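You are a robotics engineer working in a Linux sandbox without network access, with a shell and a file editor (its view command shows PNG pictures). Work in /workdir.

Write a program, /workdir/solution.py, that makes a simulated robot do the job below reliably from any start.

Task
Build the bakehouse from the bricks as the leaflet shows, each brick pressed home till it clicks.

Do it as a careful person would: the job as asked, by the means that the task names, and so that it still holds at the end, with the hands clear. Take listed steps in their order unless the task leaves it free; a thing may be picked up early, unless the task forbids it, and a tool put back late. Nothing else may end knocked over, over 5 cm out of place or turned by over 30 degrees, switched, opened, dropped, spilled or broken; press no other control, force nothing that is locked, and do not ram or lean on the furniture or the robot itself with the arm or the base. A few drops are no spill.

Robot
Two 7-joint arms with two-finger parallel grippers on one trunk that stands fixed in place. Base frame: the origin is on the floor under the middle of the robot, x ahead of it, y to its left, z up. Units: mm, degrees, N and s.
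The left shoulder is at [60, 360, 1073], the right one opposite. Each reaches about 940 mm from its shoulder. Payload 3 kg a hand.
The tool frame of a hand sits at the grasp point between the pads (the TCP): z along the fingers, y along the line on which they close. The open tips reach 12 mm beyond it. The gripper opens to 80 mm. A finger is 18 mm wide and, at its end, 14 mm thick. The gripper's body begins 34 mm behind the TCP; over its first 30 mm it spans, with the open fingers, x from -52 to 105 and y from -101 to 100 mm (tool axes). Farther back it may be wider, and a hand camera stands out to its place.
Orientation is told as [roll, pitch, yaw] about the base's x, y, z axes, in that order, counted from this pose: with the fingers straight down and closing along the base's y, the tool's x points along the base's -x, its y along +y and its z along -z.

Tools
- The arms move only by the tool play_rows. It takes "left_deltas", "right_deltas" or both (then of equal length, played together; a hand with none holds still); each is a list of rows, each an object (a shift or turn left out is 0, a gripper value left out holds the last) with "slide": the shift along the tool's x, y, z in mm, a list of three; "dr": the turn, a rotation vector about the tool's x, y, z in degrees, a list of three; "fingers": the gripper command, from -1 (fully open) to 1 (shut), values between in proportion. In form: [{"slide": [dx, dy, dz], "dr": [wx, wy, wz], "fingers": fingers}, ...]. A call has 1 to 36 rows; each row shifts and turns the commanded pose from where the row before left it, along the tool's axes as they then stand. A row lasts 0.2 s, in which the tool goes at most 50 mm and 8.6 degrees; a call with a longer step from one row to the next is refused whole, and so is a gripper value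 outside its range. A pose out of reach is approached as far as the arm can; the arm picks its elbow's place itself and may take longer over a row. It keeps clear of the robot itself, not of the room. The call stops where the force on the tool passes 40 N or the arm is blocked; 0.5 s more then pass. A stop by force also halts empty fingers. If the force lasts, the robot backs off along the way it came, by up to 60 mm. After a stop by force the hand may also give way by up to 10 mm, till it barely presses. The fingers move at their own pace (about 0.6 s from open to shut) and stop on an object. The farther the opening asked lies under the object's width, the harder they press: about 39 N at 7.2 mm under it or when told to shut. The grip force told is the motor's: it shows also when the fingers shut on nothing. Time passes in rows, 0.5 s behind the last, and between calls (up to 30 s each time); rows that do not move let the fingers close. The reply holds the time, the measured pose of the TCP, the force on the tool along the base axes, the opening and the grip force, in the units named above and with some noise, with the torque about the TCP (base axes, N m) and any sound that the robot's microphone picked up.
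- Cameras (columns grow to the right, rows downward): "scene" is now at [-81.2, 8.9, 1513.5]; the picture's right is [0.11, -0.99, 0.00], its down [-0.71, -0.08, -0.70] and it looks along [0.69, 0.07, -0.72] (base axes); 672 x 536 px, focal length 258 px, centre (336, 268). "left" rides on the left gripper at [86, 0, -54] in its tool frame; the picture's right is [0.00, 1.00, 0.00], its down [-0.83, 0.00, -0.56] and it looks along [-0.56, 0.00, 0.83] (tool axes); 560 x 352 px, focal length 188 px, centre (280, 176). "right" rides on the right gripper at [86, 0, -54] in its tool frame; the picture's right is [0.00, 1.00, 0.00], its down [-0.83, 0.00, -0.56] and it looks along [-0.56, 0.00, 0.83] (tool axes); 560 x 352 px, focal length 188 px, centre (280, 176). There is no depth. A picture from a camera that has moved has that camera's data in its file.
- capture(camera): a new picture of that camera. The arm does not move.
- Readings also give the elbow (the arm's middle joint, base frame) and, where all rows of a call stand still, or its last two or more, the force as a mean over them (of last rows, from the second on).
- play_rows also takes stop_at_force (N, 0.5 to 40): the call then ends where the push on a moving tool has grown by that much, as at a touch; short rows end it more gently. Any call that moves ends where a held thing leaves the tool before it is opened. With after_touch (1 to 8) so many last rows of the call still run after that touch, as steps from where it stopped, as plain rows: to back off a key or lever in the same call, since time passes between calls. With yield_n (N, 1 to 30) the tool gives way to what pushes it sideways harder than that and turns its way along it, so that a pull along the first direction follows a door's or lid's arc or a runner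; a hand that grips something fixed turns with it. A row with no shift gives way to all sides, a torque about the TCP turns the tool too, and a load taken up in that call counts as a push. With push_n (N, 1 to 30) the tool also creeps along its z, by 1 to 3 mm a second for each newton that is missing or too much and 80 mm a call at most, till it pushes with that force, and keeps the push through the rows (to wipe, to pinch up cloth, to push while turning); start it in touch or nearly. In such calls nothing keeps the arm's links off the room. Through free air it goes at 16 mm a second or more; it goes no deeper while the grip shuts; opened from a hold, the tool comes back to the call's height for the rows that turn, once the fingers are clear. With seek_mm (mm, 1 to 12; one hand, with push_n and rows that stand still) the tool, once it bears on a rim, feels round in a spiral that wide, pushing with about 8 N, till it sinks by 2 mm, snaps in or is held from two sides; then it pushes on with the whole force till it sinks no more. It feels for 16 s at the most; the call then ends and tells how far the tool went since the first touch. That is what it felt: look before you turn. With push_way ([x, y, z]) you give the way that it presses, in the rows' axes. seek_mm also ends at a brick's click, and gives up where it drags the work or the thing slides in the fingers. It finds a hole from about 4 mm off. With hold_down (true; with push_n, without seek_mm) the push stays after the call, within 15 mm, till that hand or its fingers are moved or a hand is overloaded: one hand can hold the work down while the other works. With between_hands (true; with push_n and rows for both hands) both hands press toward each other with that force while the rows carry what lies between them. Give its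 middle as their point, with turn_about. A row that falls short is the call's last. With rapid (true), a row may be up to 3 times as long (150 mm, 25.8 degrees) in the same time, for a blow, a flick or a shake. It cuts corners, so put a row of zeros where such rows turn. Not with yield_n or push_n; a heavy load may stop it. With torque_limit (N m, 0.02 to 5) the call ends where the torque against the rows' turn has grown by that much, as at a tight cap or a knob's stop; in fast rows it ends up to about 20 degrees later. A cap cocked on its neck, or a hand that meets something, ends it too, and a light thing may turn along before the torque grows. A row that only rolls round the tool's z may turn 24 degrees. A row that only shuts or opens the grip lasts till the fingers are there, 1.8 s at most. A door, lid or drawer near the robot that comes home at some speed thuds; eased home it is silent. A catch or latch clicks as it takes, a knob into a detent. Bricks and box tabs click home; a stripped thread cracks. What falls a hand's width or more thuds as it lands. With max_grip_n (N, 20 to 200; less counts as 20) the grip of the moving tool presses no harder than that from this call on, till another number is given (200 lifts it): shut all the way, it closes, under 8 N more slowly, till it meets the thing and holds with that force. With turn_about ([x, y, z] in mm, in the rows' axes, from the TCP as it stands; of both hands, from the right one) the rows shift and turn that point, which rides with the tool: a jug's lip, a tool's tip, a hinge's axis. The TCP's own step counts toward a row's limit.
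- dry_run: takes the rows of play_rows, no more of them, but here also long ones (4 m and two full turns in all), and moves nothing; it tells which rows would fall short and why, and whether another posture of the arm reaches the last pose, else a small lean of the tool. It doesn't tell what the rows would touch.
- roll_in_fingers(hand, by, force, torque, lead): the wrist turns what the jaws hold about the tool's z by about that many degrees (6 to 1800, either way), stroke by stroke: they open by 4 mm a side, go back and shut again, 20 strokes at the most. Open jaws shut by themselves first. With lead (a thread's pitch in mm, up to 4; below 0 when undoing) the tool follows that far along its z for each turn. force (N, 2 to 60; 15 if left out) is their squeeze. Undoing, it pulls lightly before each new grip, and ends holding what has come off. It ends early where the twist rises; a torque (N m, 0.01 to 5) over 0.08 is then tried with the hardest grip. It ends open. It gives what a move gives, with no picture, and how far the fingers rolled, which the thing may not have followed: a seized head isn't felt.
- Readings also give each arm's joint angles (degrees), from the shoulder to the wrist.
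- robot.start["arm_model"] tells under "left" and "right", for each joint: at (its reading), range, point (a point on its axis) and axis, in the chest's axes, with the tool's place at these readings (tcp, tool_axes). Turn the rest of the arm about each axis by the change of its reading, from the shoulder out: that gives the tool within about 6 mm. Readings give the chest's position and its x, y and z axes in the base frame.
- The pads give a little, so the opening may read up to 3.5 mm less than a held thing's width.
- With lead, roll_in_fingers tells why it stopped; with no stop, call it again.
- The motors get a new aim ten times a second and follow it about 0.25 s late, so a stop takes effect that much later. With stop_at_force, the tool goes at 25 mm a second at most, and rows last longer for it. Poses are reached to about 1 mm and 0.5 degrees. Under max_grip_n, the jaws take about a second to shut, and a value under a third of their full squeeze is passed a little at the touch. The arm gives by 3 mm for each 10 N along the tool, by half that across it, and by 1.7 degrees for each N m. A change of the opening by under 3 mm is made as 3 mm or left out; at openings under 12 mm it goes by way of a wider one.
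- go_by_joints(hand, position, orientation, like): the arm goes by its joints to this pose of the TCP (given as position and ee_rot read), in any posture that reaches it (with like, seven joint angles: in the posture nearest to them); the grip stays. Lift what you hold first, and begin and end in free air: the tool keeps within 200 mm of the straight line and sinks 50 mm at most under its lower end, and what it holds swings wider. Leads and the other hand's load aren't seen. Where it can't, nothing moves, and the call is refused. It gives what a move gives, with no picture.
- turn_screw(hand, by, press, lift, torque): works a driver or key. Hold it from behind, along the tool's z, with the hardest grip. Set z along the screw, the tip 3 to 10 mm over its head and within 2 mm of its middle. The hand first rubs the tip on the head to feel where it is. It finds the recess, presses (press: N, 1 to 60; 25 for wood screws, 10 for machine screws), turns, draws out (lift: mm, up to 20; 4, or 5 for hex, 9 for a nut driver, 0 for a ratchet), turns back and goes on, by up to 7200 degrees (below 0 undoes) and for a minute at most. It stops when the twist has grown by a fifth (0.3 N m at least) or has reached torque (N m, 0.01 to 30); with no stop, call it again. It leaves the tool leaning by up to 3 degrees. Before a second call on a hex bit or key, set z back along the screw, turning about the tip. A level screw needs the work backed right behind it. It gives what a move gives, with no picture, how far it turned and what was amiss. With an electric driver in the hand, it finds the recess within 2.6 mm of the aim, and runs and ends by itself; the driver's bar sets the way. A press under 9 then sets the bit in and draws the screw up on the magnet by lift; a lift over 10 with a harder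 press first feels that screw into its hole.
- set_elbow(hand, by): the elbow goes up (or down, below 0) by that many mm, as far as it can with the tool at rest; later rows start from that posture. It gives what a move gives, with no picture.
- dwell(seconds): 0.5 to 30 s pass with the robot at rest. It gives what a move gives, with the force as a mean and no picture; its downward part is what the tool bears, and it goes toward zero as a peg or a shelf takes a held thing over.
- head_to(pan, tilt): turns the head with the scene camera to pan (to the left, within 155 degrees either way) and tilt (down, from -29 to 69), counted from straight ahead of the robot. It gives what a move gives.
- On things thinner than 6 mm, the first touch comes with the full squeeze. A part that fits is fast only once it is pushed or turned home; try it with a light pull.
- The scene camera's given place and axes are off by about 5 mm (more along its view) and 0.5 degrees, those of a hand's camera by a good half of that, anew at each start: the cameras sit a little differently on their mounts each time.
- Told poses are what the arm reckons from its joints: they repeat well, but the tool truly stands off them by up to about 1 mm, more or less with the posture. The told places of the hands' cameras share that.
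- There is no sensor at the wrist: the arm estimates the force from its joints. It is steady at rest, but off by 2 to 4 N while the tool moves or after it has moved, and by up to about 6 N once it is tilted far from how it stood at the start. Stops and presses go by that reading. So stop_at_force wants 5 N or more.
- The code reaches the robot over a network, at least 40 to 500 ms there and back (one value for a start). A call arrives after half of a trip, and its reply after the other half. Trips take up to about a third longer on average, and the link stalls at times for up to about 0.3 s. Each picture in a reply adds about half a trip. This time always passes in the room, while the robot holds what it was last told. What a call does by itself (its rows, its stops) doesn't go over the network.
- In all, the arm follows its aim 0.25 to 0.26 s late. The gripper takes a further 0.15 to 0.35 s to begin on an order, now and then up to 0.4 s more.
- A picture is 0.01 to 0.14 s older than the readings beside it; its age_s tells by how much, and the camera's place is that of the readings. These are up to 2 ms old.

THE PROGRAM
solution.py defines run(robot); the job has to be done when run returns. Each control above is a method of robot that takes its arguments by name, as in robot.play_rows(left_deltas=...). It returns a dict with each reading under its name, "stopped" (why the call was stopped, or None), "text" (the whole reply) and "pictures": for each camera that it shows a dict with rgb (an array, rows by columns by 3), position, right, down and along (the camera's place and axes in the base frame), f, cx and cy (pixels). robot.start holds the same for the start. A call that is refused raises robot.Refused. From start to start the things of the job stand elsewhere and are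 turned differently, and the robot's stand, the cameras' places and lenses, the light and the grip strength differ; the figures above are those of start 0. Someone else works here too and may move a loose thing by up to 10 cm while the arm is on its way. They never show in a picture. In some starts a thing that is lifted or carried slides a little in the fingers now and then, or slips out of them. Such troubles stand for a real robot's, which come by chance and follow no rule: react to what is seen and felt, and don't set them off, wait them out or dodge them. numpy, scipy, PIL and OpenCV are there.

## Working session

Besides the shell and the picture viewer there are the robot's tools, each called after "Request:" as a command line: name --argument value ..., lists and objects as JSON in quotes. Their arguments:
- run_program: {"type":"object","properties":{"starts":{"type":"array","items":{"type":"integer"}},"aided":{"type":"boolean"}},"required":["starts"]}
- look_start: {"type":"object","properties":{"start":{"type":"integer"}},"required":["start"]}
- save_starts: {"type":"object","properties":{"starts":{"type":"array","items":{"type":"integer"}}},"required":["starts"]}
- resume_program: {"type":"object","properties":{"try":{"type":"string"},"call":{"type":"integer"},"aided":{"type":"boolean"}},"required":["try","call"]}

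Start 0 reads:
t: 0.0
left_position: [520.8, 209.9, 1033.9]
left_ee_rot: [0.0, 0.0, 0.0]
left_wrist_force: [0.0, 0.0, 0.0]
left_torque: [0.0, 0.0, 0.0]
left_width: 80.0
left_finger_force: 0.0
left_joint angles: [13.1, -8.3, 4.8, 133.9, 0.9, 54.4, 17.4]
left_elbow: [92.9, 345.2, 1397.9]
right_position: [478.9, -221.6, 1070.7]
right_ee_rot: [0.0, 0.0, 0.0]
right_wrist_force: [0.0, 0.0, 0.0]
right_torque: [0.0, 0.0, 0.0]
right_width: 80.0
right_finger_force: 0.0
right_joint angles: [9.5, -18.4, 8.3, 138.3, 3.1, 60.0, 15.9]
right_elbow: [35.9, -352.0, 1398.9]
chest position: [-0.0, -0.2, 1073.1]
chest axes: [[1.0, -0.0002, 0.0], [0.0002, 1.0, 0.0], [0.0, 0.0, 1.0]]
head pan, tilt: [6.2, 45.7]
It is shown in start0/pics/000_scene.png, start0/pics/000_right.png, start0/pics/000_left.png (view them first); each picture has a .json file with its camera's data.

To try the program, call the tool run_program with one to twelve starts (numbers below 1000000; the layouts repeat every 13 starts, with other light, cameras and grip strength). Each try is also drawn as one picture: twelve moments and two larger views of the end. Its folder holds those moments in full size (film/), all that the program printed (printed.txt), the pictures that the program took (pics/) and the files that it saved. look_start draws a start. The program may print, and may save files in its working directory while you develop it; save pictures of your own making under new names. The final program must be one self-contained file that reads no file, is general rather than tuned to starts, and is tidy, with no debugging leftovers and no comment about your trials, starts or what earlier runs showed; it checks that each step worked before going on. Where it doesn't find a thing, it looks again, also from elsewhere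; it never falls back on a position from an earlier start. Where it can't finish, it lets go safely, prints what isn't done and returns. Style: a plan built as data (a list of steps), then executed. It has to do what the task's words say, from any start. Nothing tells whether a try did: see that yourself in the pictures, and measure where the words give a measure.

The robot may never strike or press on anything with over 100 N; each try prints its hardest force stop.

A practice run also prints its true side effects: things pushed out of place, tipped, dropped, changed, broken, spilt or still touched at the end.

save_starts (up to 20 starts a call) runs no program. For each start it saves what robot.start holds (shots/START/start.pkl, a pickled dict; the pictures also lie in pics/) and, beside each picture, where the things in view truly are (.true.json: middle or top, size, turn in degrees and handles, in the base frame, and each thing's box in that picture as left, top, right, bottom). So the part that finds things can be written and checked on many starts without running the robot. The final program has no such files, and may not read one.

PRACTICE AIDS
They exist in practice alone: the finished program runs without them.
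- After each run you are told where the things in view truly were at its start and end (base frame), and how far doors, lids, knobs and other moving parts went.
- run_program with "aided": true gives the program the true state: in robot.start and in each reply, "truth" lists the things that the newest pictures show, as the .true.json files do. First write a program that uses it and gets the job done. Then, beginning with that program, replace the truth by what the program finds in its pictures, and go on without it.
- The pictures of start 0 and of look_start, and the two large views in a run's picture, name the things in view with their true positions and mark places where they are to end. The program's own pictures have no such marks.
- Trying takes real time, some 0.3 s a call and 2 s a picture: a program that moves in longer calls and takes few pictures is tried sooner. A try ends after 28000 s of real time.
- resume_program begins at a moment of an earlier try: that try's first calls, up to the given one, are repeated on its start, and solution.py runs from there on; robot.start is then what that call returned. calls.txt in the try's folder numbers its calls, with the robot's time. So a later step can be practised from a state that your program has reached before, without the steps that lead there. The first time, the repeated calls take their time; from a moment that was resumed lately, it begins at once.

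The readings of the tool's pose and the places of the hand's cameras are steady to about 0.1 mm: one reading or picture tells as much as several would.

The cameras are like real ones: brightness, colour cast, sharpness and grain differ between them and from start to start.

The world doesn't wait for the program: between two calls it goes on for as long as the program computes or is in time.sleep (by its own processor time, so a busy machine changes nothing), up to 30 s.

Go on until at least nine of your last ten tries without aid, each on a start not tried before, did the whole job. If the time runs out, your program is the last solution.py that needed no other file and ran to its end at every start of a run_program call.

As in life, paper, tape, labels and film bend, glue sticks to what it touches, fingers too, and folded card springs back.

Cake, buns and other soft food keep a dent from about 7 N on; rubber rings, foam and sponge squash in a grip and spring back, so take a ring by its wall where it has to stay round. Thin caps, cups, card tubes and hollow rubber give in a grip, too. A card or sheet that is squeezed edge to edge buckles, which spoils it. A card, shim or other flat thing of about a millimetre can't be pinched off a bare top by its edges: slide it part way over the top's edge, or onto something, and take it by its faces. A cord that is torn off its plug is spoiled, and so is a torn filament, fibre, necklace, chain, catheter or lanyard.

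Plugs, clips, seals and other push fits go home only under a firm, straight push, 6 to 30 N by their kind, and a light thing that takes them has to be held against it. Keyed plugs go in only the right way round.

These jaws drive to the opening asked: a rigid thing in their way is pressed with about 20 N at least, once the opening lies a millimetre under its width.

```bash
cd /workdir; ls -laR . | head -50; cat start0/pics/*.json; nproc; free -g; python3 -c "import cv2, scipy, numpy; print(cv2.__version__, scipy.__version__, numpy.__version__)"; python3 --version
```

```text
.:
total 16
drwxr-xr-x  4 agent agent 4096 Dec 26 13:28 .
drwxr-xr-x 22 root  root  4096 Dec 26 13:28 ..
drwxr-xr-x  2 agent agent 4096 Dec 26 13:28 pics
drwxr-xr-x  3 agent agent 4096 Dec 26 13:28 start0

./pics:
total 8
drwxr-xr-x 2 agent agent 4096 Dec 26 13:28 .
drwxr-xr-x 4 agent agent 4096 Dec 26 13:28 ..

./start0:
total 12
drwxr-xr-x 3 agent agent 4096 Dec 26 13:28 .
drwxr-xr-x 4 agent agent 4096 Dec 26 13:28 ..
drwxr-xr-x 2 agent agent 4096 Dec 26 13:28 pics

./start0/pics:
total 1060
drwxr-xr-x 2 agent agent   4096 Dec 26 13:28 .
drwxr-xr-x 3 agent agent   4096 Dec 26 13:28 ..
-rw-r--r-- 1 agent agent    193 Jan  1  1970 000_left.json
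-rw-r--r-- 1 agent agent 313280 Jan  1  1970 000_left.png
-rw-r--r-- 1 agent agent    192 Jan  1  1970 000_right.json
-rw-r--r-- 1 agent agent 261172 Jan  1  1970 000_right.png
-rw-r--r-- 1 agent agent    192 Jan  1  1970 000_scene.json
-rw-r--r-- 1 agent agent 485849 Jan  1  1970 000_scene.png
{"position": [433.9, 210.2, 1087.7], "right": [0.0003, 1.0, 0.0012], "down": [0.8266, -0.0009, 0.5628], "along": [0.5628, 0.0009, -0.8266], "f": 187.9, "cx": 280.0, "cy": 176.0, "age_s": 0.036}{"position": [392.3, -221.3, 1125.2], "right": [0.0001, 1.0, 0.0013], "down": [0.8271, -0.0009, 0.562], "along": [0.562, 0.0011, -0.8271], "f": 187.9, "cx": 280.0, "cy": 176.0, "age_s": 0.034}{"position": [-81.2, 8.9, 1513.5], "right": [0.107, -0.9943, 0.0], "down": [-0.7113, -0.0766, -0.6987], "along": [0.6947, 0.0748, -0.7154], "f": 257.7, "cx": 336.0, "cy": 268.0, "age_s": 0.04}2
               total        used        free      shared  buff/cache   available
Mem:               3           0           3           0           0           3
Swap:              0           0           0
4.12.0 1.16.1 2.3.5
Python 3.13.15
```

View /workdir/start0/pics/000_scene.png

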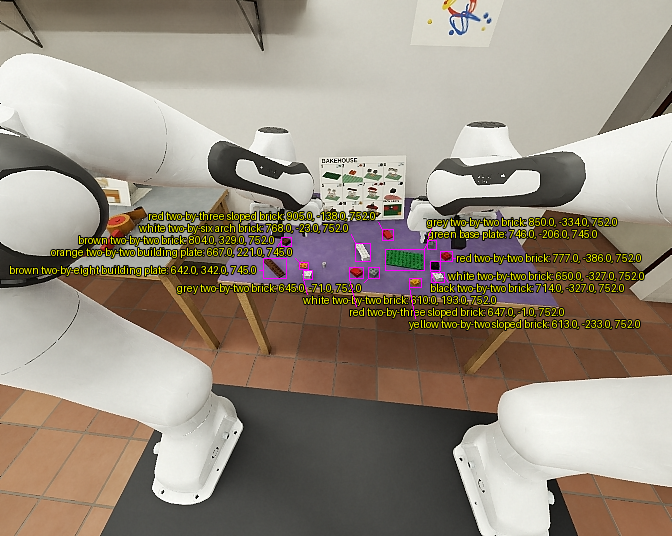

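View /workdir/start0/pics/000_right.png

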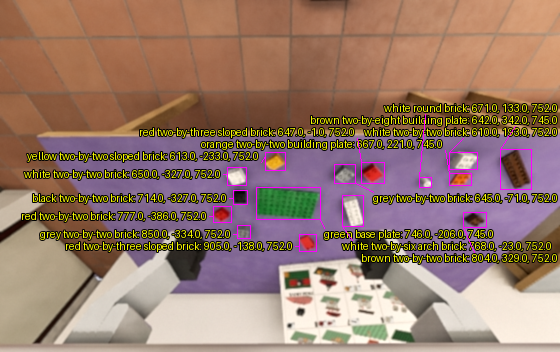

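View /workdir/start0/pics/000_left.png

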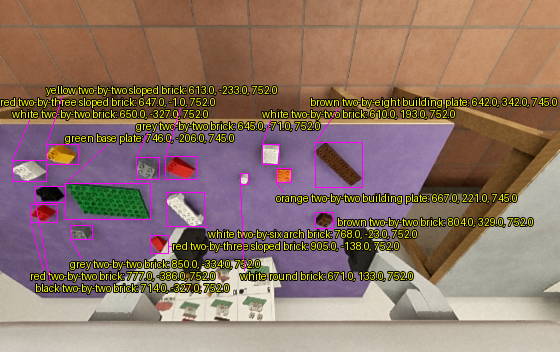

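Request:
save_starts --starts '[0,1,2,3,4,5,6,7,8,9,10,11,12]'

```text
shots/0: start.pkl, pics/000_scene.true.json, pics/000_right.true.json, pics/000_left.true.json
shots/1: start.pkl, pics/000_scene.true.json, pics/000_right.true.json, pics/000_left.true.json
shots/2: start.pkl, pics/000_scene.true.json, pics/000_right.true.json, pics/000_left.true.json
shots/3: start.pkl, pics/000_scene.true.json, pics/000_right.true.json, pics/000_left.true.json
shots/4: start.pkl, pics/000_scene.true.json, pics/000_right.true.json, pics/000_left.true.json
shots/5: start.pkl, pics/000_scene.true.json, pics/000_right.true.json, pics/000_left.true.json
shots/6: start.pkl, pics/000_scene.true.json, pics/000_right.true.json, pics/000_left.true.json
shots/7: start.pkl, pics/000_scene.true.json, pics/000_right.true.json, pics/000_left.true.json
shots/8: start.pkl, pics/000_scene.true.json, pics/000_right.true.json, pics/000_left.true.json
shots/9: start.pkl, pics/000_scene.true.json, pics/000_right.true.json, pics/000_left.true.json
shots/10: start.pkl, pics/000_scene.true.json, pics/000_right.true.json, pics/000_left.true.json
shots/11: start.pkl, pics/000_scene.true.json, pics/000_right.true.json, pics/000_left.true.json
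shots/12: start.pkl, pics/000_scene.true.json, pics/000_right.true.json, pics/000_left.true.json
```

```bash
cd /workdir; ls -R shots/0; cat shots/0/pics/000_scene.true.json; echo; python3 -c "
import pickle
s=pickle.load(open('shots/0/start.pkl','rb'))
for k,v in s.items():
    if k=='pictures':
        for c,p in v.items(): print(c,{a:(b if a!='rgb' else b.shape) for a,b in p.items()})
    else: print(k,v)
"
```

```text
shots/0:
pics
start.pkl

shots/0/pics:
000_left.json
000_left.png
000_left.true.json
000_right.json
000_right.png
000_right.true.json
000_scene.json
000_scene.png
000_scene.true.json
{"time_s": 0.0, "things": [{"name": "green base plate", "centre": [746.0, -206.0, 745.0], "size": [160.0, 96.0, 11.0], "yaw": 83.0, "tilt": 0, "foot_top_z": [740.0, 751.0], "box": [385, 249, 424, 270]}, {"name": "orange two-by-two building plate", "centre": [667.0, 221.0, 745.0], "size": [32.0, 32.0, 11.0], "yaw": 88.0, "tilt": 0, "foot_top_z": [740.0, 751.0], "box": [299, 262, 308, 269]}, {"name": "grey two-by-two brick", "centre": [850.0, -334.0, 752.0], "size": [32.0, 32.0, 23.0], "yaw": 168.0, "tilt": 0, "foot_top_z": [740.0, 763.0], "box": [427, 240, 436, 249]}, {"name": "grey two-by-two brick", "centre": [645.0, -71.0, 752.0], "size": [32.0, 32.0, 23.0], "yaw": -35.0, "tilt": 0, "foot_top_z": [740.0, 763.0], "box": [368, 267, 379, 278]}, {"name": "white two-by-six arch brick", "centre": [768.0, -23.0, 752.0], "size": [96.0, 32.0, 23.0], "yaw": -157.0, "tilt": 0, "foot_top_z": [740.0, 763.0], "box": [355, 243, 370, 261]}, {"name": "white two-by-two brick", "centre": [650.0, -327.0, 752.0], "size": [32.0, 32.0, 23.0], "yaw": -71.0, "tilt": 0, "foot_top_z": [740.0, 763.0], "box": [431, 272, 444, 282]}, {"name": "white two-by-two brick", "centre": [610.0, 193.0, 752.0],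 "size": [32.0, 32.0, 23.0], "yaw": -96.0, "tilt": 0, "foot_top_z": [740.0, 763.0], "box": [303, 270, 312, 279]}, {"name": "brown two-by-eight building plate", "centre": [642.0, 342.0, 745.0], "size": [128.0, 32.0, 11.0], "yaw": -133.0, "tilt": 0, "foot_top_z": [740.0, 751.0], "box": [263, 258, 286, 278]}, {"name": "red two-by-two brick", "centre": [777.0, -386.0, 752.0], "size": [32.0, 32.0, 23.0], "yaw": -54.0, "tilt": 0, "foot_top_z": [740.0, 763.0], "box": [440, 251, 452, 261]}, {"name": "red two-by-three sloped brick", "centre": [905.0, -138.0, 752.0], "size": [48.0, 32.0, 23.0], "yaw": -146.0, "tilt": 0, "foot_top_z": [740.0, 763.0], "box": [382, 229, 393, 240]}, {"name": "red two-by-three sloped brick", "centre": [647.0, -1.0, 752.0], "size": [48.0, 32.0, 23.0], "yaw": 46.0, "tilt": 0, "foot_top_z": [740.0, 763.0], "box": [349, 267, 363, 278]}, {"name": "black two-by-two brick", "centre": [714.0, -327.0, 752.0], "size": [32.0, 32.0, 23.0], "yaw": -91.0, "tilt": 0, "foot_top_z": [740.0, 763.0], "box": [430, 261, 440, 270]}, {"name": "brown two-by-two brick", "centre": [804.0, 329.0, 752.0], "size": [32.0, 32.0, 23.0], "yaw": -118.0, "tilt": 0, "foot_top_z": [740.0, 763.0], "box": [281, 237, 291, 246]}, {"name": "yellow two-by-two sloped brick", "centre": [613.0, -233.0, 752.0], "size": [32.0, 32.0, 23.0], "yaw": 36.0, "tilt": 0, "foot_top_z": [740.0, 763.0], "box": [409, 278, 421, 287]}, {"name": "white round brick", "centre": [671.0, 133.0, 752.0], "size": [16.0, 16.0, 23.0], "yaw": 126.0, "tilt": 0, "foot_top_z": [740.0, 763.0]}]}
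stopped None
text t: 0.0
left_position: [520.8, 209.9, 1033.9]
left_ee_rot: [0.0, 0.0, 0.0]
left_wrist_force: [0.0, 0.0, 0.0]
left_torque: [0.0, 0.0, 0.0]
left_width: 80.0
left_finger_force: 0.0
left_joint angles: [13.1, -8.3, 4.8, 133.9, 0.9, 54.4, 17.4]
left_elbow: [92.9, 345.2, 1397.9]
right_position: [478.9, -221.6, 1070.7]
right_ee_rot: [0.0, 0.0, 0.0]
right_wrist_force: [0.0, 0.0, 0.0]
right_torque: [0.0, 0.0, 0.0]
right_width: 80.0
right_finger_force: 0.0
right_joint angles: [9.5, -18.4, 8.3, 138.3, 3.1, 60.0, 15.9]
right_elbow: [35.9, -352.0, 1398.9]
chest position: [-0.0, -0.2, 1073.1]
chest axes: [[1.0, -0.0002, 0.0], [0.0002, 1.0, 0.0], [0.0, 0.0, 1.0]]
head pan, tilt: [6.2, 45.7]
t 0.0
left_position [520.8, 209.9, 1033.9]
left_ee_rot [0.0, 0.0, 0.0]
left_wrist_force [0.0, 0.0, 0.0]
left_torque [0.0, 0.0, 0.0]
left_width 80.0
left_finger_force 0.0
left_joint angles [13.1, -8.3, 4.8, 133.9, 0.9, 54.4, 17.4]
left_elbow [92.9, 345.2, 1397.9]
right_position [478.9, -221.6, 1070.7]
right_ee_rot [0.0, 0.0, 0.0]
right_wrist_force [0.0, 0.0, 0.0]
right_torque [0.0, 0.0, 0.0]
right_width 80.0
right_finger_force 0.0
right_joint angles [9.5, -18.4, 8.3, 138.3, 3.1, 60.0, 15.9]
right_elbow [35.9, -352.0, 1398.9]
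chest position [-0.0, -0.2, 1073.1]
chest axes [[1.0, -0.0002, 0.0], [0.0002, 1.0, 0.0], [0.0, 0.0, 1.0]]
head pan, tilt [6.2, 45.7]
scene {'position': array([ -81.2,    8.9, 1513.5]), 'right': array([ 0.107 , -0.9943,  0.    ]), 'down': array([-0.7113, -0.0766, -0.6987]), 'along': array([ 0.6947,  0.0748, -0.7154]), 'f': 257.7, 'cx': 336.0, 'cy': 268.0, 'age_s': 0.04, 'rgb': (536, 672, 3)}
right {'position': array([ 392.3, -221.3, 1125.2]), 'right': array([1.0e-04, 1.0e+00, 1.3e-03]), 'down': array([ 0.8271, -0.0009,  0.562 ]), 'along': array([ 0.562 ,  0.0011, -0.8271]), 'f': 187.9, 'cx': 280.0, 'cy': 176.0, 'age_s': 0.034, 'rgb': (352, 560, 3)}
left {'position': array([ 433.9,  210.2, 1087.7]), 'right': array([3.0e-04, 1.0e+00, 1.2e-03]), 'down': array([ 0.8266, -0.0009,  0.5628]), 'along': array([ 0.5628,  0.0009, -0.8266]), 'f': 187.9, 'cx': 280.0, 'cy': 176.0, 'age_s': 0.036, 'rgb': (352, 560, 3)}
arm_model {'left': {'at': [13.11, -8.29, 4.82, 133.9, 0.85, 54.36, 17.36], 'range': [[-164.0, 164.0], [-99.0, 99.0], [-164.0, 164.0], [6.0, 174.0], [-164.0, 164.0], [-33.0, 179.0], [-209.0, 119.0]], 'point': [[60.0, 360.0, 0.0], [60.0, 360.0, 0.0], [15.6, 370.3, 312.7], [93.3, 345.1, 324.6], [436.6, 236.4, 167.9], [436.6, 236.4, 167.9], [520.6, 210.1, 60.9]], 'axis': [[0.0, 0.0, -1.0], [0.2268, 0.9739, 0.0], [0.1405, -0.0327, -0.9895], [0.3069, 0.9517, 0.0121], [-0.7757, 0.2427, 0.5826], [0.2987, 0.9544, 0.0], [-0.0001, 0.0, 1.0]], 'slides': [False, False, False, False, False, False, False], 'tcp': [520.6, 210.1, -39.1], 'tool_axes': [[-1.0, 0.0003, -0.0001], [0.0003, 1.0, 0.0], [0.0001, 0.0, -1.0]]}, 'right': {'at': [9.49, -18.39, 8.31, 138.27, 3.06, 60.0, 15.86], 'range': [[-164.0, 164.0], [-99.0, 99.0], [-164.0, 164.0], [6.0, 174.0], [-164.0, 164.0], [-33.0, 179.0], [-209.0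, 119.0]], 'point': [[60.0, -360.0, 0.0], [60.0, -360.0, 0.0], [-38.3, -376.4, 299.9], [36.1, -351.9, 325.6], [394.4, -245.5, 204.8], [394.4, -245.5, 204.8], [479.0, -221.4, 97.7]], 'axis': [[0.0, 0.0, 1.0], [-0.1649, 0.9863, 0.0], [-0.3111, -0.052, 0.9489], [-0.2985, 0.9533, -0.0456], [0.8328, 0.2368, -0.5004], [-0.2732, 0.962, 0.0006], [-0.0006, 0.0004, -1.0]], 'slides': [False, False, False, False, False, False, False], 'tcp': [478.9, -221.4, -2.3], 'tool_axes': [[-1.0, 0.0001, 0.0006], [0.0001, 1.0, 0.0004], [-0.0006, 0.0004, -1.0]]}}
```

```bash
cd /workdir; python3 -c "
import json,pickle
for s in range(13):
    d={}
    for c in ['scene','left','right']:
        for t in json.load(open(f'shots/{s}/pics/000_{c}.true.json'))['things']:
            d[(t['name'],tuple(t['centre']))]=t
    st=pickle.load(open(f'shots/{s}/start.pkl','rb'))
    print('---',s,len(d),st['left_position'],st['right_position'],st['head pan, tilt'],st['chest position'],[round(p['f'],1) for p in st['pictures'].values()])
    for k,t in sorted(d.items()):
        print('  ',t['name'],t['centre'],t['size'],t['yaw'],t['tilt'],t['foot_top_z'],{a:b for a,b in t.items() if a not in ('name','centre','size','yaw','tilt','foot_top_z','box')} or '')
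"
```

```text
--- 0 15 [520.8, 209.9, 1033.9] [478.9, -221.6, 1070.7] [6.2, 45.7] [-0.0, -0.2, 1073.1] [257.7, 187.9, 187.9]
   black two-by-two brick [714.0, -327.0, 752.0] [32.0, 32.0, 23.0] -91.0 0 [740.0, 763.0] 
   brown two-by-eight building plate [642.0, 342.0, 745.0] [128.0, 32.0, 11.0] -133.0 0 [740.0, 751.0] 
   brown two-by-two brick [804.0, 329.0, 752.0] [32.0, 32.0, 23.0] -118.0 0 [740.0, 763.0] 
   green base plate [746.0, -206.0, 745.0] [160.0, 96.0, 11.0] 83.0 0 [740.0, 751.0] 
   grey two-by-two brick [645.0, -71.0, 752.0] [32.0, 32.0, 23.0] -35.0 0 [740.0, 763.0] 
   grey two-by-two brick [850.0, -334.0, 752.0] [32.0, 32.0, 23.0] 168.0 0 [740.0, 763.0] 
   orange two-by-two building plate [667.0, 221.0, 745.0] [32.0, 32.0, 11.0] 88.0 0 [740.0, 751.0] 
   red two-by-three sloped brick [647.0, -1.0, 752.0] [48.0, 32.0, 23.0] 46.0 0 [740.0, 763.0] 
   red two-by-three sloped brick [905.0, -138.0, 752.0] [48.0, 32.0, 23.0] -146.0 0 [740.0, 763.0] 
   red two-by-two brick [777.0, -386.0, 752.0] [32.0, 32.0, 23.0] -54.0 0 [740.0, 763.0] 
   white round brick [671.0, 133.0, 752.0] [16.0, 16.0, 23.0] 126.0 0 [740.0, 763.0] 
   white two-by-six arch brick [768.0, -23.0, 752.0] [96.0, 32.0, 23.0] -157.0 0 [740.0, 763.0] 
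   white two-by-two brick [610.0, 193.0, 752.0] [32.0, 32.0, 23.0] -96.0 0 [740.0, 763.0] 
   white two-by-two brick [650.0, -327.0, 752.0] [32.0, 32.0, 23.0] -71.0 0 [740.0, 763.0] 
   yellow two-by-two sloped brick [613.0, -233.0, 752.0] [32.0, 32.0, 23.0] 36.0 0 [740.0, 763.0] 
--- 1 15 [530.7, 162.1, 986.2] [585.6, -314.3, 1031.5] [1.7, 42.0] [-0.1, 0.1, 1072.8] [253.5, 187.9, 187.9]
   black two-by-two brick [745.0, -349.0, 752.0] [32.0, 32.0, 23.0] 173.0 0 [740.0, 763.0] 
   brown two-by-eight building plate [778.0, 90.0, 745.0] [128.0, 32.0, 11.0] 25.0 0 [740.0, 751.0] 
   brown two-by-two brick [626.0, 231.0, 752.0] [32.0, 32.0, 23.0] 109.0 0 [740.0, 763.0] 
   green base plate [782.0, -127.0, 745.0] [160.0, 96.0, 11.0] 109.0 0 [740.0, 751.0] 
   grey two-by-two brick [855.0, -332.0, 752.0] [32.0, 32.0, 23.0] 49.0 0 [740.0, 763.0] 
   grey two-by-two brick [868.0, -437.0, 752.0] [32.0, 32.0, 23.0] 93.0 0 [740.0, 763.0] 
   orange two-by-two building plate [647.0, 123.0, 745.0] [32.0, 32.0, 11.0] 143.0 0 [740.0, 751.0] 
   red two-by-three sloped brick [618.0, 5.0, 752.0] [48.0, 32.0, 23.0] -77.0 0 [740.0, 763.0] 
   red two-by-three sloped brick [716.0, -453.0, 752.0] [48.0, 32.0, 23.0] -24.0 0 [740.0, 763.0] 
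   red two-by-two brick [696.0, 11.0, 752.0] [32.0, 32.0, 23.0] -170.0 0 [740.0, 763.0] 
   white round brick [580.0, 153.0, 752.0] [16.0, 16.0, 23.0] -88.0 0 [740.0, 763.0] 
   white two-by-six arch brick [659.0, 377.0, 752.0] [96.0, 32.0, 23.0] 144.0 0 [740.0, 763.0] 
   white two-by-two brick [644.0, -225.0, 752.0] [32.0, 32.0, 23.0] -91.0 0 [740.0, 763.0] 
   white two-by-two brick [916.0, 300.0, 752.0] [32.0, 32.0, 23.0] 174.0 0 [740.0, 763.0] 
   yellow two-by-two sloped brick [662.0, -111.0, 752.0] [32.0, 32.0, 23.0] -177.0 0 [740.0, 763.0] 
--- 2 15 [480.0, 71.2, 987.0] [609.0, -311.0, 1060.2] [-8.1, 43.9] [-0.1, -0.0, 1073.0] [348.5, 187.9, 187.9]
   black two-by-two brick [650.0, -501.0, 752.0] [32.0, 32.0, 23.0] 97.0 0 [740.0, 763.0] 
   brown two-by-eight building plate [910.0, 169.0, 745.0] [128.0, 32.0, 11.0] 153.0 0 [740.0, 751.0] 
   brown two-by-two brick [659.0, 263.0, 752.0] [32.0, 32.0, 23.0] 10.0 0 [740.0, 763.0] 
   green base plate [749.0, -118.0, 745.0] [160.0, 96.0, 11.0] 90.0 0 [740.0, 751.0] 
   grey two-by-two brick [727.0, -347.0, 752.0] [32.0, 32.0, 23.0] 41.0 0 [740.0, 763.0] 
   grey two-by-two brick [887.0, -268.0, 752.0] [32.0, 32.0, 23.0] 36.0 0 [740.0, 763.0] 
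   orange two-by-two building plate [738.0, 216.0, 745.0] [32.0, 32.0, 11.0] 73.0 0 [740.0, 751.0] 
   red two-by-three sloped brick [603.0, -415.0, 752.0] [48.0, 32.0, 23.0] 1.0 0 [740.0, 763.0] 
   red two-by-three sloped brick [680.0, -425.0, 752.0] [48.0, 32.0, 23.0] 115.0 0 [740.0, 763.0] 
   red two-by-two brick [801.0, -406.0, 752.0] [32.0, 32.0, 23.0] 173.0 0 [740.0, 763.0] 
   white round brick [796.0, 190.0, 752.0] [16.0, 16.0, 23.0] -148.0 0 [740.0, 763.0] 
   white two-by-six arch brick [888.0, -133.0, 752.0] [96.0, 32.0, 23.0] -75.0 0 [740.0, 763.0] 
   white two-by-two brick [616.0, -310.0, 752.0] [32.0, 32.0, 23.0] -132.0 0 [740.0, 763.0] 
   white two-by-two brick [655.0, 27.0, 752.0] [32.0, 32.0, 23.0] 174.0 0 [740.0, 763.0] 
   yellow two-by-two sloped brick [689.0, -264.0, 752.0] [32.0, 32.0, 23.0] -67.0 0 [740.0, 763.0] 
--- 3 15 [597.2, 208.9, 1050.0] [593.8, -206.5, 1028.3] [-2.7, 43.0] [0.1, -0.2, 1073.0] [319.0, 187.9, 187.9]
   black two-by-two brick [647.0, -334.0, 752.0] [32.0, 32.0, 23.0] 69.0 0 [740.0, 763.0] 
   brown two-by-eight building plate [821.0, 155.0, 745.0] [128.0, 32.0, 11.0] 164.0 0 [740.0, 751.0] 
   brown two-by-two brick [612.0, 202.0, 752.0] [32.0, 32.0, 23.0] -44.0 0 [740.0, 763.0] 
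   green base plate [715.0, 6.0, 745.0] [160.0, 96.0, 11.0] -6.0 0 [740.0, 751.0] 
   grey two-by-two brick [628.0, -456.0, 752.0] [32.0, 32.0, 23.0] -81.0 0 [740.0, 763.0] 
   grey two-by-two brick [730.0, -133.0, 752.0] [32.0, 32.0, 23.0] -87.0 0 [740.0, 763.0] 
   orange two-by-two building plate [669.0, 259.0, 745.0] [32.0, 32.0, 11.0] 178.0 0 [740.0, 751.0] 
   red two-by-three sloped brick [855.0, -241.0, 752.0] [48.0, 32.0, 23.0] 144.0 0 [740.0, 763.0] 
   red two-by-three sloped brick [925.0, -285.0, 752.0] [48.0, 32.0, 23.0] -97.0 0 [740.0, 763.0] 
   red two-by-two brick [877.0, -172.0, 752.0] [32.0, 32.0, 23.0] -152.0 0 [740.0, 763.0] 
   white round brick [583.0, -1.0, 752.0] [16.0, 16.0, 23.0] 141.0 0 [740.0, 763.0] 
   white two-by-six arch brick [619.0, 354.0, 752.0] [96.0, 32.0, 23.0] -90.0 0 [740.0, 763.0] 
   white two-by-two brick [722.0, -220.0, 752.0] [32.0, 32.0, 23.0] -178.0 0 [740.0, 763.0] 
   white two-by-two brick [787.0, 298.0, 752.0] [32.0, 32.0, 23.0] 47.0 0 [740.0, 763.0] 
   yellow two-by-two sloped brick [934.0, -492.0, 752.0] [32.0, 32.0, 23.0] 133.0 0 [740.0, 763.0] 
--- 4 15 [486.6, 183.1, 1006.0] [513.0, -253.8, 1070.0] [3.6, 37.2] [0.1, -0.2, 1072.9] [286.4, 187.9, 187.9]
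   black two-by-two brick [748.0, -407.0, 752.0] [32.0, 32.0, 23.0] -19.0 0 [740.0, 763.0] 
   brown two-by-eight building plate [883.0, 362.0, 745.0] [128.0, 32.0, 11.0] -31.0 0 [740.0, 751.0] 
   brown two-by-two brick [668.0, -59.0, 752.0] [32.0, 32.0, 23.0] 14.0 0 [740.0, 763.0] 
   green base plate [829.0, 22.0, 745.0] [160.0, 96.0, 11.0] 178.0 0 [740.0, 751.0] 
   grey two-by-two brick [751.0, -163.0, 752.0] [32.0, 32.0, 23.0] 7.0 0 [740.0, 763.0] 
   grey two-by-two brick [837.0, -356.0, 752.0] [32.0, 32.0, 23.0] -84.0 0 [740.0, 763.0] 
   orange two-by-two building plate [694.0, 166.0, 745.0] [32.0, 32.0, 11.0] 158.0 0 [740.0, 751.0] 
   red two-by-three sloped brick [672.0, -220.0, 752.0] [48.0, 32.0, 23.0] 155.0 0 [740.0, 763.0] 
   red two-by-three sloped brick [782.0, -102.0, 752.0] [48.0, 32.0, 23.0] 133.0 0 [740.0, 763.0] 
   red two-by-two brick [597.0, -86.0, 752.0] [32.0, 32.0, 23.0] 153.0 0 [740.0, 763.0] 
   white round brick [611.0, 166.0, 752.0] [16.0, 16.0, 23.0] -23.0 0 [740.0, 763.0] 
   white two-by-six arch brick [711.0, 376.0, 752.0] [96.0, 32.0, 23.0] -107.0 0 [740.0, 763.0] 
   white two-by-two brick [678.0, 29.0, 752.0] [32.0, 32.0, 23.0] -42.0 0 [740.0, 763.0] 
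   white two-by-two brick [757.0, 145.0, 752.0] [32.0, 32.0, 23.0] 32.0 0 [740.0, 763.0] 
   yellow two-by-two sloped brick [686.0, -346.0, 752.0] [32.0, 32.0, 23.0] 46.0 0 [740.0, 763.0] 
--- 5 15 [571.9, 275.4, 991.5] [557.4, -140.9, 1002.9] [4.2, 43.6] [0.2, -0.0, 1073.0] [316.2, 187.9, 187.9]
   black two-by-two brick [646.0, -292.0, 752.0] [32.0, 32.0, 23.0] 172.0 0 [740.0, 763.0] 
   brown two-by-eight building plate [752.0, 285.0, 745.0] [128.0, 32.0, 11.0] -165.0 0 [740.0, 751.0] 
   brown two-by-two brick [706.0, 205.0, 752.0] [32.0, 32.0, 23.0] -157.0 0 [740.0, 763.0] 
   green base plate [780.0, 56.0, 745.0] [160.0, 96.0, 11.0] 99.0 0 [740.0, 751.0] 
   grey two-by-two brick [759.0, -250.0, 752.0] [32.0, 32.0, 23.0] 58.0 0 [740.0, 763.0] 
   grey two-by-two brick [759.0, -74.0, 752.0] [32.0, 32.0, 23.0] 80.0 0 [740.0, 763.0] 
   orange two-by-two building plate [632.0, 403.0, 745.0] [32.0, 32.0, 11.0] -156.0 0 [740.0, 751.0] 
   red two-by-three sloped brick [628.0, -181.0, 752.0] [48.0, 32.0, 23.0] -156.0 0 [740.0, 763.0] 
   red two-by-three sloped brick [668.0, -4.0, 752.0] [48.0, 32.0, 23.0] -42.0 0 [740.0, 763.0] 
   red two-by-two brick [885.0, -116.0, 752.0] [32.0, 32.0, 23.0] 146.0 0 [740.0, 763.0] 
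   white round brick [626.0, 82.0, 752.0] [16.0, 16.0, 23.0] -172.0 0 [740.0, 763.0] 
   white two-by-six arch brick [614.0, 223.0, 752.0] [96.0, 32.0, 23.0] 129.0 0 [740.0, 763.0] 
   white two-by-two brick [690.0, -165.0, 752.0] [32.0, 32.0, 23.0] 6.0 0 [740.0, 763.0] 
   white two-by-two brick [768.0, 498.0, 752.0] [32.0, 32.0, 23.0] 110.0 0 [740.0, 763.0] 
   yellow two-by-two sloped brick [601.0, -99.0, 752.0] [32.0, 32.0, 23.0] 65.0 0 [740.0, 763.0] 
--- 6 15 [533.7, 342.4, 1025.6] [533.7, -116.8, 1039.1] [1.0, 42.9] [0.0, 0.1, 1073.0] [264.9, 187.9, 187.9]
   black two-by-two brick [710.0, -135.0, 752.0] [32.0, 32.0, 23.0] -29.0 0 [740.0, 763.0] 
   brown two-by-eight building plate [824.0, 214.0, 745.0] [128.0, 32.0, 11.0] -143.0 0 [740.0, 751.0] 
   brown two-by-two brick [717.0, 393.0, 752.0] [32.0, 32.0, 23.0] -102.0 0 [740.0, 763.0] 
   green base plate [842.0, -20.0, 745.0] [160.0, 96.0, 11.0] -46.0 0 [740.0, 751.0] 
   grey two-by-two brick [606.0, 87.0, 752.0] [32.0, 32.0, 23.0] -68.0 0 [740.0, 763.0] 
   grey two-by-two brick [688.0, -9.0, 752.0] [32.0, 32.0, 23.0] -145.0 0 [740.0, 763.0] 
   orange two-by-two building plate [587.0, 161.0, 745.0] [32.0, 32.0, 11.0] -74.0 0 [740.0, 751.0] 
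   red two-by-three sloped brick [610.0, -39.0, 752.0] [48.0, 32.0, 23.0] -97.0 0 [740.0, 763.0] 
   red two-by-three sloped brick [618.0, -109.0, 752.0] [48.0, 32.0, 23.0] 18.0 0 [740.0, 763.0] 
   red two-by-two brick [819.0, -372.0, 752.0] [32.0, 32.0, 23.0] 155.0 0 [740.0, 763.0] 
   white round brick [766.0, 117.0, 752.0] [16.0, 16.0, 23.0] -82.0 0 [740.0, 763.0] 
   white two-by-six arch brick [715.0, 186.0, 752.0] [96.0, 32.0, 23.0] 96.0 0 [740.0, 763.0] 
   white two-by-two brick [656.0, 143.0, 752.0] [32.0, 32.0, 23.0] 162.0 0 [740.0, 763.0] 
   white two-by-two brick [685.0, -218.0, 752.0] [32.0, 32.0, 23.0] -176.0 0 [740.0, 763.0] 
   yellow two-by-two sloped brick [676.0, -387.0, 752.0] [32.0, 32.0, 23.0] -152.0 0 [740.0, 763.0] 
--- 7 15 [538.5, 264.8, 1040.8] [499.5, -186.8, 1063.9] [8.4, 43.4] [0.1, -0.2, 1073.0] [328.6, 187.9, 187.9]
   black two-by-two brick [923.0, -196.0, 752.0] [32.0, 32.0, 23.0] -108.0 0 [740.0, 763.0] 
   brown two-by-eight building plate [643.0, 480.0, 745.0] [128.0, 32.0, 11.0] 149.0 0 [740.0, 751.0] 
   brown two-by-two brick [862.0, 304.0, 752.0] [32.0, 32.0, 23.0] 170.0 0 [740.0, 763.0] 
   green base plate [800.0, 67.0, 745.0] [160.0, 96.0, 11.0] 8.0 0 [740.0, 751.0] 
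   grey two-by-two brick [675.0, -18.0, 752.0] [32.0, 32.0, 23.0] -178.0 0 [740.0, 763.0] 
   grey two-by-two brick [785.0, -42.0, 752.0] [32.0, 32.0, 23.0] 177.0 0 [740.0, 763.0] 
   orange two-by-two building plate [629.0, -95.0, 745.0] [32.0, 32.0, 11.0] 36.0 0 [740.0, 751.0] 
   red two-by-three sloped brick [615.0, 56.0, 752.0] [48.0, 32.0, 23.0] -172.0 0 [740.0, 763.0] 
   red two-by-three sloped brick [699.0, -329.0, 752.0] [48.0, 32.0, 23.0] -151.0 0 [740.0, 763.0] 
   red two-by-two brick [729.0, -153.0, 752.0] [32.0, 32.0, 23.0] -163.0 0 [740.0, 763.0] 
   white round brick [579.0, 245.0, 752.0] [16.0, 16.0, 23.0] 117.0 0 [740.0, 763.0] 
   white two-by-six arch brick [770.0, 209.0, 752.0] [96.0, 32.0, 23.0] 26.0 0 [740.0, 763.0] 
   white two-by-two brick [624.0, 298.0, 752.0] [32.0, 32.0, 23.0] -159.0 0 [740.0, 763.0] 
   white two-by-two brick [811.0, -415.0, 752.0] [32.0, 32.0, 23.0] 148.0 0 [740.0, 763.0] 
   yellow two-by-two sloped brick [612.0, -20.0, 752.0] [32.0, 32.0, 23.0] -172.0 0 [740.0, 763.0] 
--- 8 15 [573.2, 266.4, 984.8] [625.6, -207.1, 1005.9] [2.6, 47.7] [-0.0, 0.1, 1073.1] [340.7, 187.9, 187.9]
   black two-by-two brick [879.0, 39.0, 752.0] [32.0, 32.0, 23.0] -58.0 0 [740.0, 763.0] 
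   brown two-by-eight building plate [630.0, 392.0, 745.0] [128.0, 32.0, 11.0] -108.0 0 [740.0, 751.0] 
   brown two-by-two brick [657.0, 178.0, 752.0] [32.0, 32.0, 23.0] -162.0 0 [740.0, 763.0] 
   green base plate [820.0, 190.0, 745.0] [160.0, 96.0, 11.0] -174.0 0 [740.0, 751.0] 
   grey two-by-two brick [809.0, -305.0, 752.0] [32.0, 32.0, 23.0] 44.0 0 [740.0, 763.0] 
   grey two-by-two brick [844.0, -19.0, 752.0] [32.0, 32.0, 23.0] -93.0 0 [740.0, 763.0] 
   orange two-by-two building plate [773.0, -35.0, 745.0] [32.0, 32.0, 11.0] -166.0 0 [740.0, 751.0] 
   red two-by-three sloped brick [611.0, -166.0, 752.0] [48.0, 32.0, 23.0] -151.0 0 [740.0, 763.0] 
   red two-by-three sloped brick [696.0, -251.0, 752.0] [48.0, 32.0, 23.0] -122.0 0 [740.0, 763.0] 
   red two-by-two brick [809.0, -226.0, 752.0] [32.0, 32.0, 23.0] 79.0 0 [740.0, 763.0] 
   white round brick [887.0, 390.0, 752.0] [16.0, 16.0, 23.0] -136.0 0 [740.0, 763.0] 
   white two-by-six arch brick [716.0, 393.0, 752.0] [96.0, 32.0, 23.0] 86.0 0 [740.0, 763.0] 
   white two-by-two brick [670.0, 280.0, 752.0] [32.0, 32.0, 23.0] -146.0 0 [740.0, 763.0] 
   white two-by-two brick [740.0, 46.0, 752.0] [32.0, 32.0, 23.0] 101.0 0 [740.0, 763.0] 
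   yellow two-by-two sloped brick [792.0, -104.0, 752.0] [32.0, 32.0, 23.0] -39.0 0 [740.0, 763.0] 
--- 9 15 [511.9, 153.9, 1047.8] [437.4, -269.5, 1051.3] [-1.7, 44.4] [0.1, -0.2, 1073.0] [261.4, 187.9, 187.9]
   black two-by-two brick [759.0, -525.0, 752.0] [32.0, 32.0, 23.0] -67.0 0 [740.0, 763.0] 
   brown two-by-eight building plate [643.0, 361.0, 745.0] [128.0, 32.0, 11.0] 93.0 0 [740.0, 751.0] 
   brown two-by-two brick [748.0, 51.0, 752.0] [32.0, 32.0, 23.0] -133.0 0 [740.0, 763.0] 
   green base plate [629.0, -289.0, 745.0] [160.0, 96.0, 11.0] -90.0 0 [740.0, 751.0] 
   grey two-by-two brick [595.0, -432.0, 752.0] [32.0, 32.0, 23.0] -100.0 0 [740.0, 763.0] 
   grey two-by-two brick [778.0, -80.0, 752.0] [32.0, 32.0, 23.0] 115.0 0 [740.0, 763.0] 
   orange two-by-two building plate [832.0, 298.0, 745.0] [32.0, 32.0, 11.0] -47.0 0 [740.0, 751.0] 
   red two-by-three sloped brick [706.0, -99.0, 752.0] [48.0, 32.0, 23.0] 135.0 0 [740.0, 763.0] 
   red two-by-three sloped brick [798.0, -192.0, 752.0] [48.0, 32.0, 23.0] 15.0 0 [740.0, 763.0] 
   red two-by-two brick [654.0, -520.0, 752.0] [32.0, 32.0, 23.0] 6.0 0 [740.0, 763.0] 
   white round brick [588.0, -52.0, 752.0] [16.0, 16.0, 23.0] 157.0 0 [740.0, 763.0] 
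   white two-by-six arch brick [831.0, 5.0, 752.0] [96.0, 32.0, 23.0] 52.0 0 [740.0, 763.0] 
   white two-by-two brick [695.0, 239.0, 752.0] [32.0, 32.0, 23.0] 61.0 0 [740.0, 763.0] 
   white two-by-two brick [786.0, -281.0, 752.0] [32.0, 32.0, 23.0] -147.0 0 [740.0, 763.0] 
   yellow two-by-two sloped brick [861.0, -451.0, 752.0] [32.0, 32.0, 23.0] -35.0 0 [740.0, 763.0] 
--- 10 15 [611.5, 325.9, 1008.0] [593.7, -193.8, 1003.2] [0.4, 43.5] [-0.1, -0.1, 1073.0] [298.4, 187.9, 187.9]
   black two-by-two brick [886.0, -44.0, 752.0] [32.0, 32.0, 23.0] 74.0 0 [740.0, 763.0] 
   brown two-by-eight building plate [775.0, 345.0, 745.0] [128.0, 32.0, 11.0] -7.0 0 [740.0, 751.0] 
   brown two-by-two brick [598.0, 44.0, 752.0] [32.0, 32.0, 23.0] -174.0 0 [740.0, 763.0] 
   green base plate [797.0, 141.0, 745.0] [160.0, 96.0, 11.0] -26.0 0 [740.0, 751.0] 
   grey two-by-two brick [813.0, -36.0, 752.0] [32.0, 32.0, 23.0] -142.0 0 [740.0, 763.0] 
   grey two-by-two brick [859.0, -395.0, 752.0] [32.0, 32.0, 23.0] 80.0 0 [740.0, 763.0] 
   orange two-by-two building plate [620.0, 339.0, 745.0] [32.0, 32.0, 11.0] -104.0 0 [740.0, 751.0] 
   red two-by-three sloped brick [605.0, 115.0, 752.0] [48.0, 32.0, 23.0] 112.0 0 [740.0, 763.0] 
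   red two-by-three sloped brick [731.0, -354.0, 752.0] [48.0, 32.0, 23.0] -80.0 0 [740.0, 763.0] 
   red two-by-two brick [668.0, -232.0, 752.0] [32.0, 32.0, 23.0] -131.0 0 [740.0, 763.0] 
   white round brick [620.0, -70.0, 752.0] [16.0, 16.0, 23.0] -102.0 0 [740.0, 763.0] 
   white two-by-six arch brick [754.0, -155.0, 752.0] [96.0, 32.0, 23.0] 104.0 0 [740.0, 763.0] 
   white two-by-two brick [665.0, 245.0, 752.0] [32.0, 32.0, 23.0] -7.0 0 [740.0, 763.0] 
   white two-by-two brick [673.0, -25.0, 752.0] [32.0, 32.0, 23.0] -83.0 0 [740.0, 763.0] 
   yellow two-by-two sloped brick [852.0, -264.0, 752.0] [32.0, 32.0, 23.0] -26.0 0 [740.0, 763.0] 
--- 11 15 [495.8, 199.1, 1071.6] [537.7, -236.5, 1028.8] [2.6, 45.0] [0.1, 0.0, 1073.1] [257.9, 187.9, 187.9]
   black two-by-two brick [743.0, -229.0, 752.0] [32.0, 32.0, 23.0] -60.0 0 [740.0, 763.0] 
   brown two-by-eight building plate [626.0, 174.0, 745.0] [128.0, 32.0, 11.0] -97.0 0 [740.0, 751.0] 
   brown two-by-two brick [634.0, 361.0, 752.0] [32.0, 32.0, 23.0] 4.0 0 [740.0, 763.0] 
   green base plate [800.0, -92.0, 745.0] [160.0, 96.0, 11.0] 136.0 0 [740.0, 751.0] 
   grey two-by-two brick [656.0, -105.0, 752.0] [32.0, 32.0, 23.0] -80.0 0 [740.0, 763.0] 
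   grey two-by-two brick [658.0, -24.0, 752.0] [32.0, 32.0, 23.0] 164.0 0 [740.0, 763.0] 
   orange two-by-two building plate [788.0, 176.0, 745.0] [32.0, 32.0, 11.0] 21.0 0 [740.0, 751.0] 
   red two-by-three sloped brick [595.0, -130.0, 752.0] [48.0, 32.0, 23.0] 12.0 0 [740.0, 763.0] 
   red two-by-three sloped brick [850.0, -318.0, 752.0] [48.0, 32.0, 23.0] -14.0 0 [740.0, 763.0] 
   red two-by-two brick [733.0, -322.0, 752.0] [32.0, 32.0, 23.0] 131.0 0 [740.0, 763.0] 
   white round brick [770.0, 279.0, 752.0] [16.0, 16.0, 23.0] -31.0 0 [740.0, 763.0] 
   white two-by-six arch brick [803.0, 434.0, 752.0] [96.0, 32.0, 23.0] 31.0 0 [740.0, 763.0] 
   white two-by-two brick [692.0, -384.0, 752.0] [32.0, 32.0, 23.0] -48.0 0 [740.0, 763.0] 
   white two-by-two brick [737.0, 41.0, 752.0] [32.0, 32.0, 23.0] -56.0 0 [740.0, 763.0] 
   yellow two-by-two sloped brick [665.0, -262.0, 752.0] [32.0, 32.0, 23.0] -47.0 0 [740.0, 763.0] 
--- 12 15 [575.4, 286.1, 1065.4] [632.6, -264.6, 1071.4] [-0.7, 42.0] [-0.0, 0.1, 1073.0] [260.5, 187.9, 187.9]
   black two-by-two brick [750.0, 117.0, 752.0] [32.0, 32.0, 23.0] 150.0 0 [740.0, 763.0] 
   brown two-by-eight building plate [633.0, 165.0, 745.0] [128.0, 32.0, 11.0] 91.0 0 [740.0, 751.0] 
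   brown two-by-two brick [690.0, 186.0, 752.0] [32.0, 32.0, 23.0] -119.0 0 [740.0, 763.0] 
   green base plate [871.0, 118.0, 745.0] [160.0, 96.0, 11.0] 123.0 0 [740.0, 751.0] 
   grey two-by-two brick [656.0, -116.0, 752.0] [32.0, 32.0, 23.0] -38.0 0 [740.0, 763.0] 
   grey two-by-two brick [740.0, -309.0, 752.0] [32.0, 32.0, 23.0] 176.0 0 [740.0, 763.0] 
   orange two-by-two building plate [807.0, 526.0, 745.0] [32.0, 32.0, 11.0] 18.0 0 [740.0, 751.0] 
   red two-by-three sloped brick [680.0, -269.0, 752.0] [48.0, 32.0, 23.0] 97.0 0 [740.0, 763.0] 
   red two-by-three sloped brick [696.0, -44.0, 752.0] [48.0, 32.0, 23.0] 135.0 0 [740.0, 763.0] 
   red two-by-two brick [747.0, -118.0, 752.0] [32.0, 32.0, 23.0] 87.0 0 [740.0, 763.0] 
   white round brick [837.0, 275.0, 752.0] [16.0, 16.0, 23.0] 12.0 0 [740.0, 763.0] 
   white two-by-six arch brick [848.0, -53.0, 752.0] [96.0, 32.0, 23.0] 24.0 0 [740.0, 763.0] 
   white two-by-two brick [694.0, 290.0, 752.0] [32.0, 32.0, 23.0] -2.0 0 [740.0, 763.0] 
   white two-by-two brick [738.0, -219.0, 752.0] [32.0, 32.0, 23.0] 101.0 0 [740.0, 763.0] 
   yellow two-by-two sloped brick [592.0, -258.0, 752.0] [32.0, 32.0, 23.0] 165.0 0 [740.0, 763.0] 
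```

```bash
cd /workdir; python3 -c "
import cv2,numpy as np
ims=[cv2.imread(f'shots/{s}/pics/000_scene.png')[100:380,130:580] for s in range(12)]
m=np.vstack([np.hstack(ims[i*3:i*3+3]) for i in range(4)])
cv2.imwrite('pics/m_scene.png',m)
im=cv2.imread('shots/0/pics/000_scene.png')[145:230,310:415]
cv2.imwrite('pics/leaf0.png',cv2.resize(im,None,fx=10,fy=10,interpolation=cv2.INTER_CUBIC))
"
```

```text
(no output)
```

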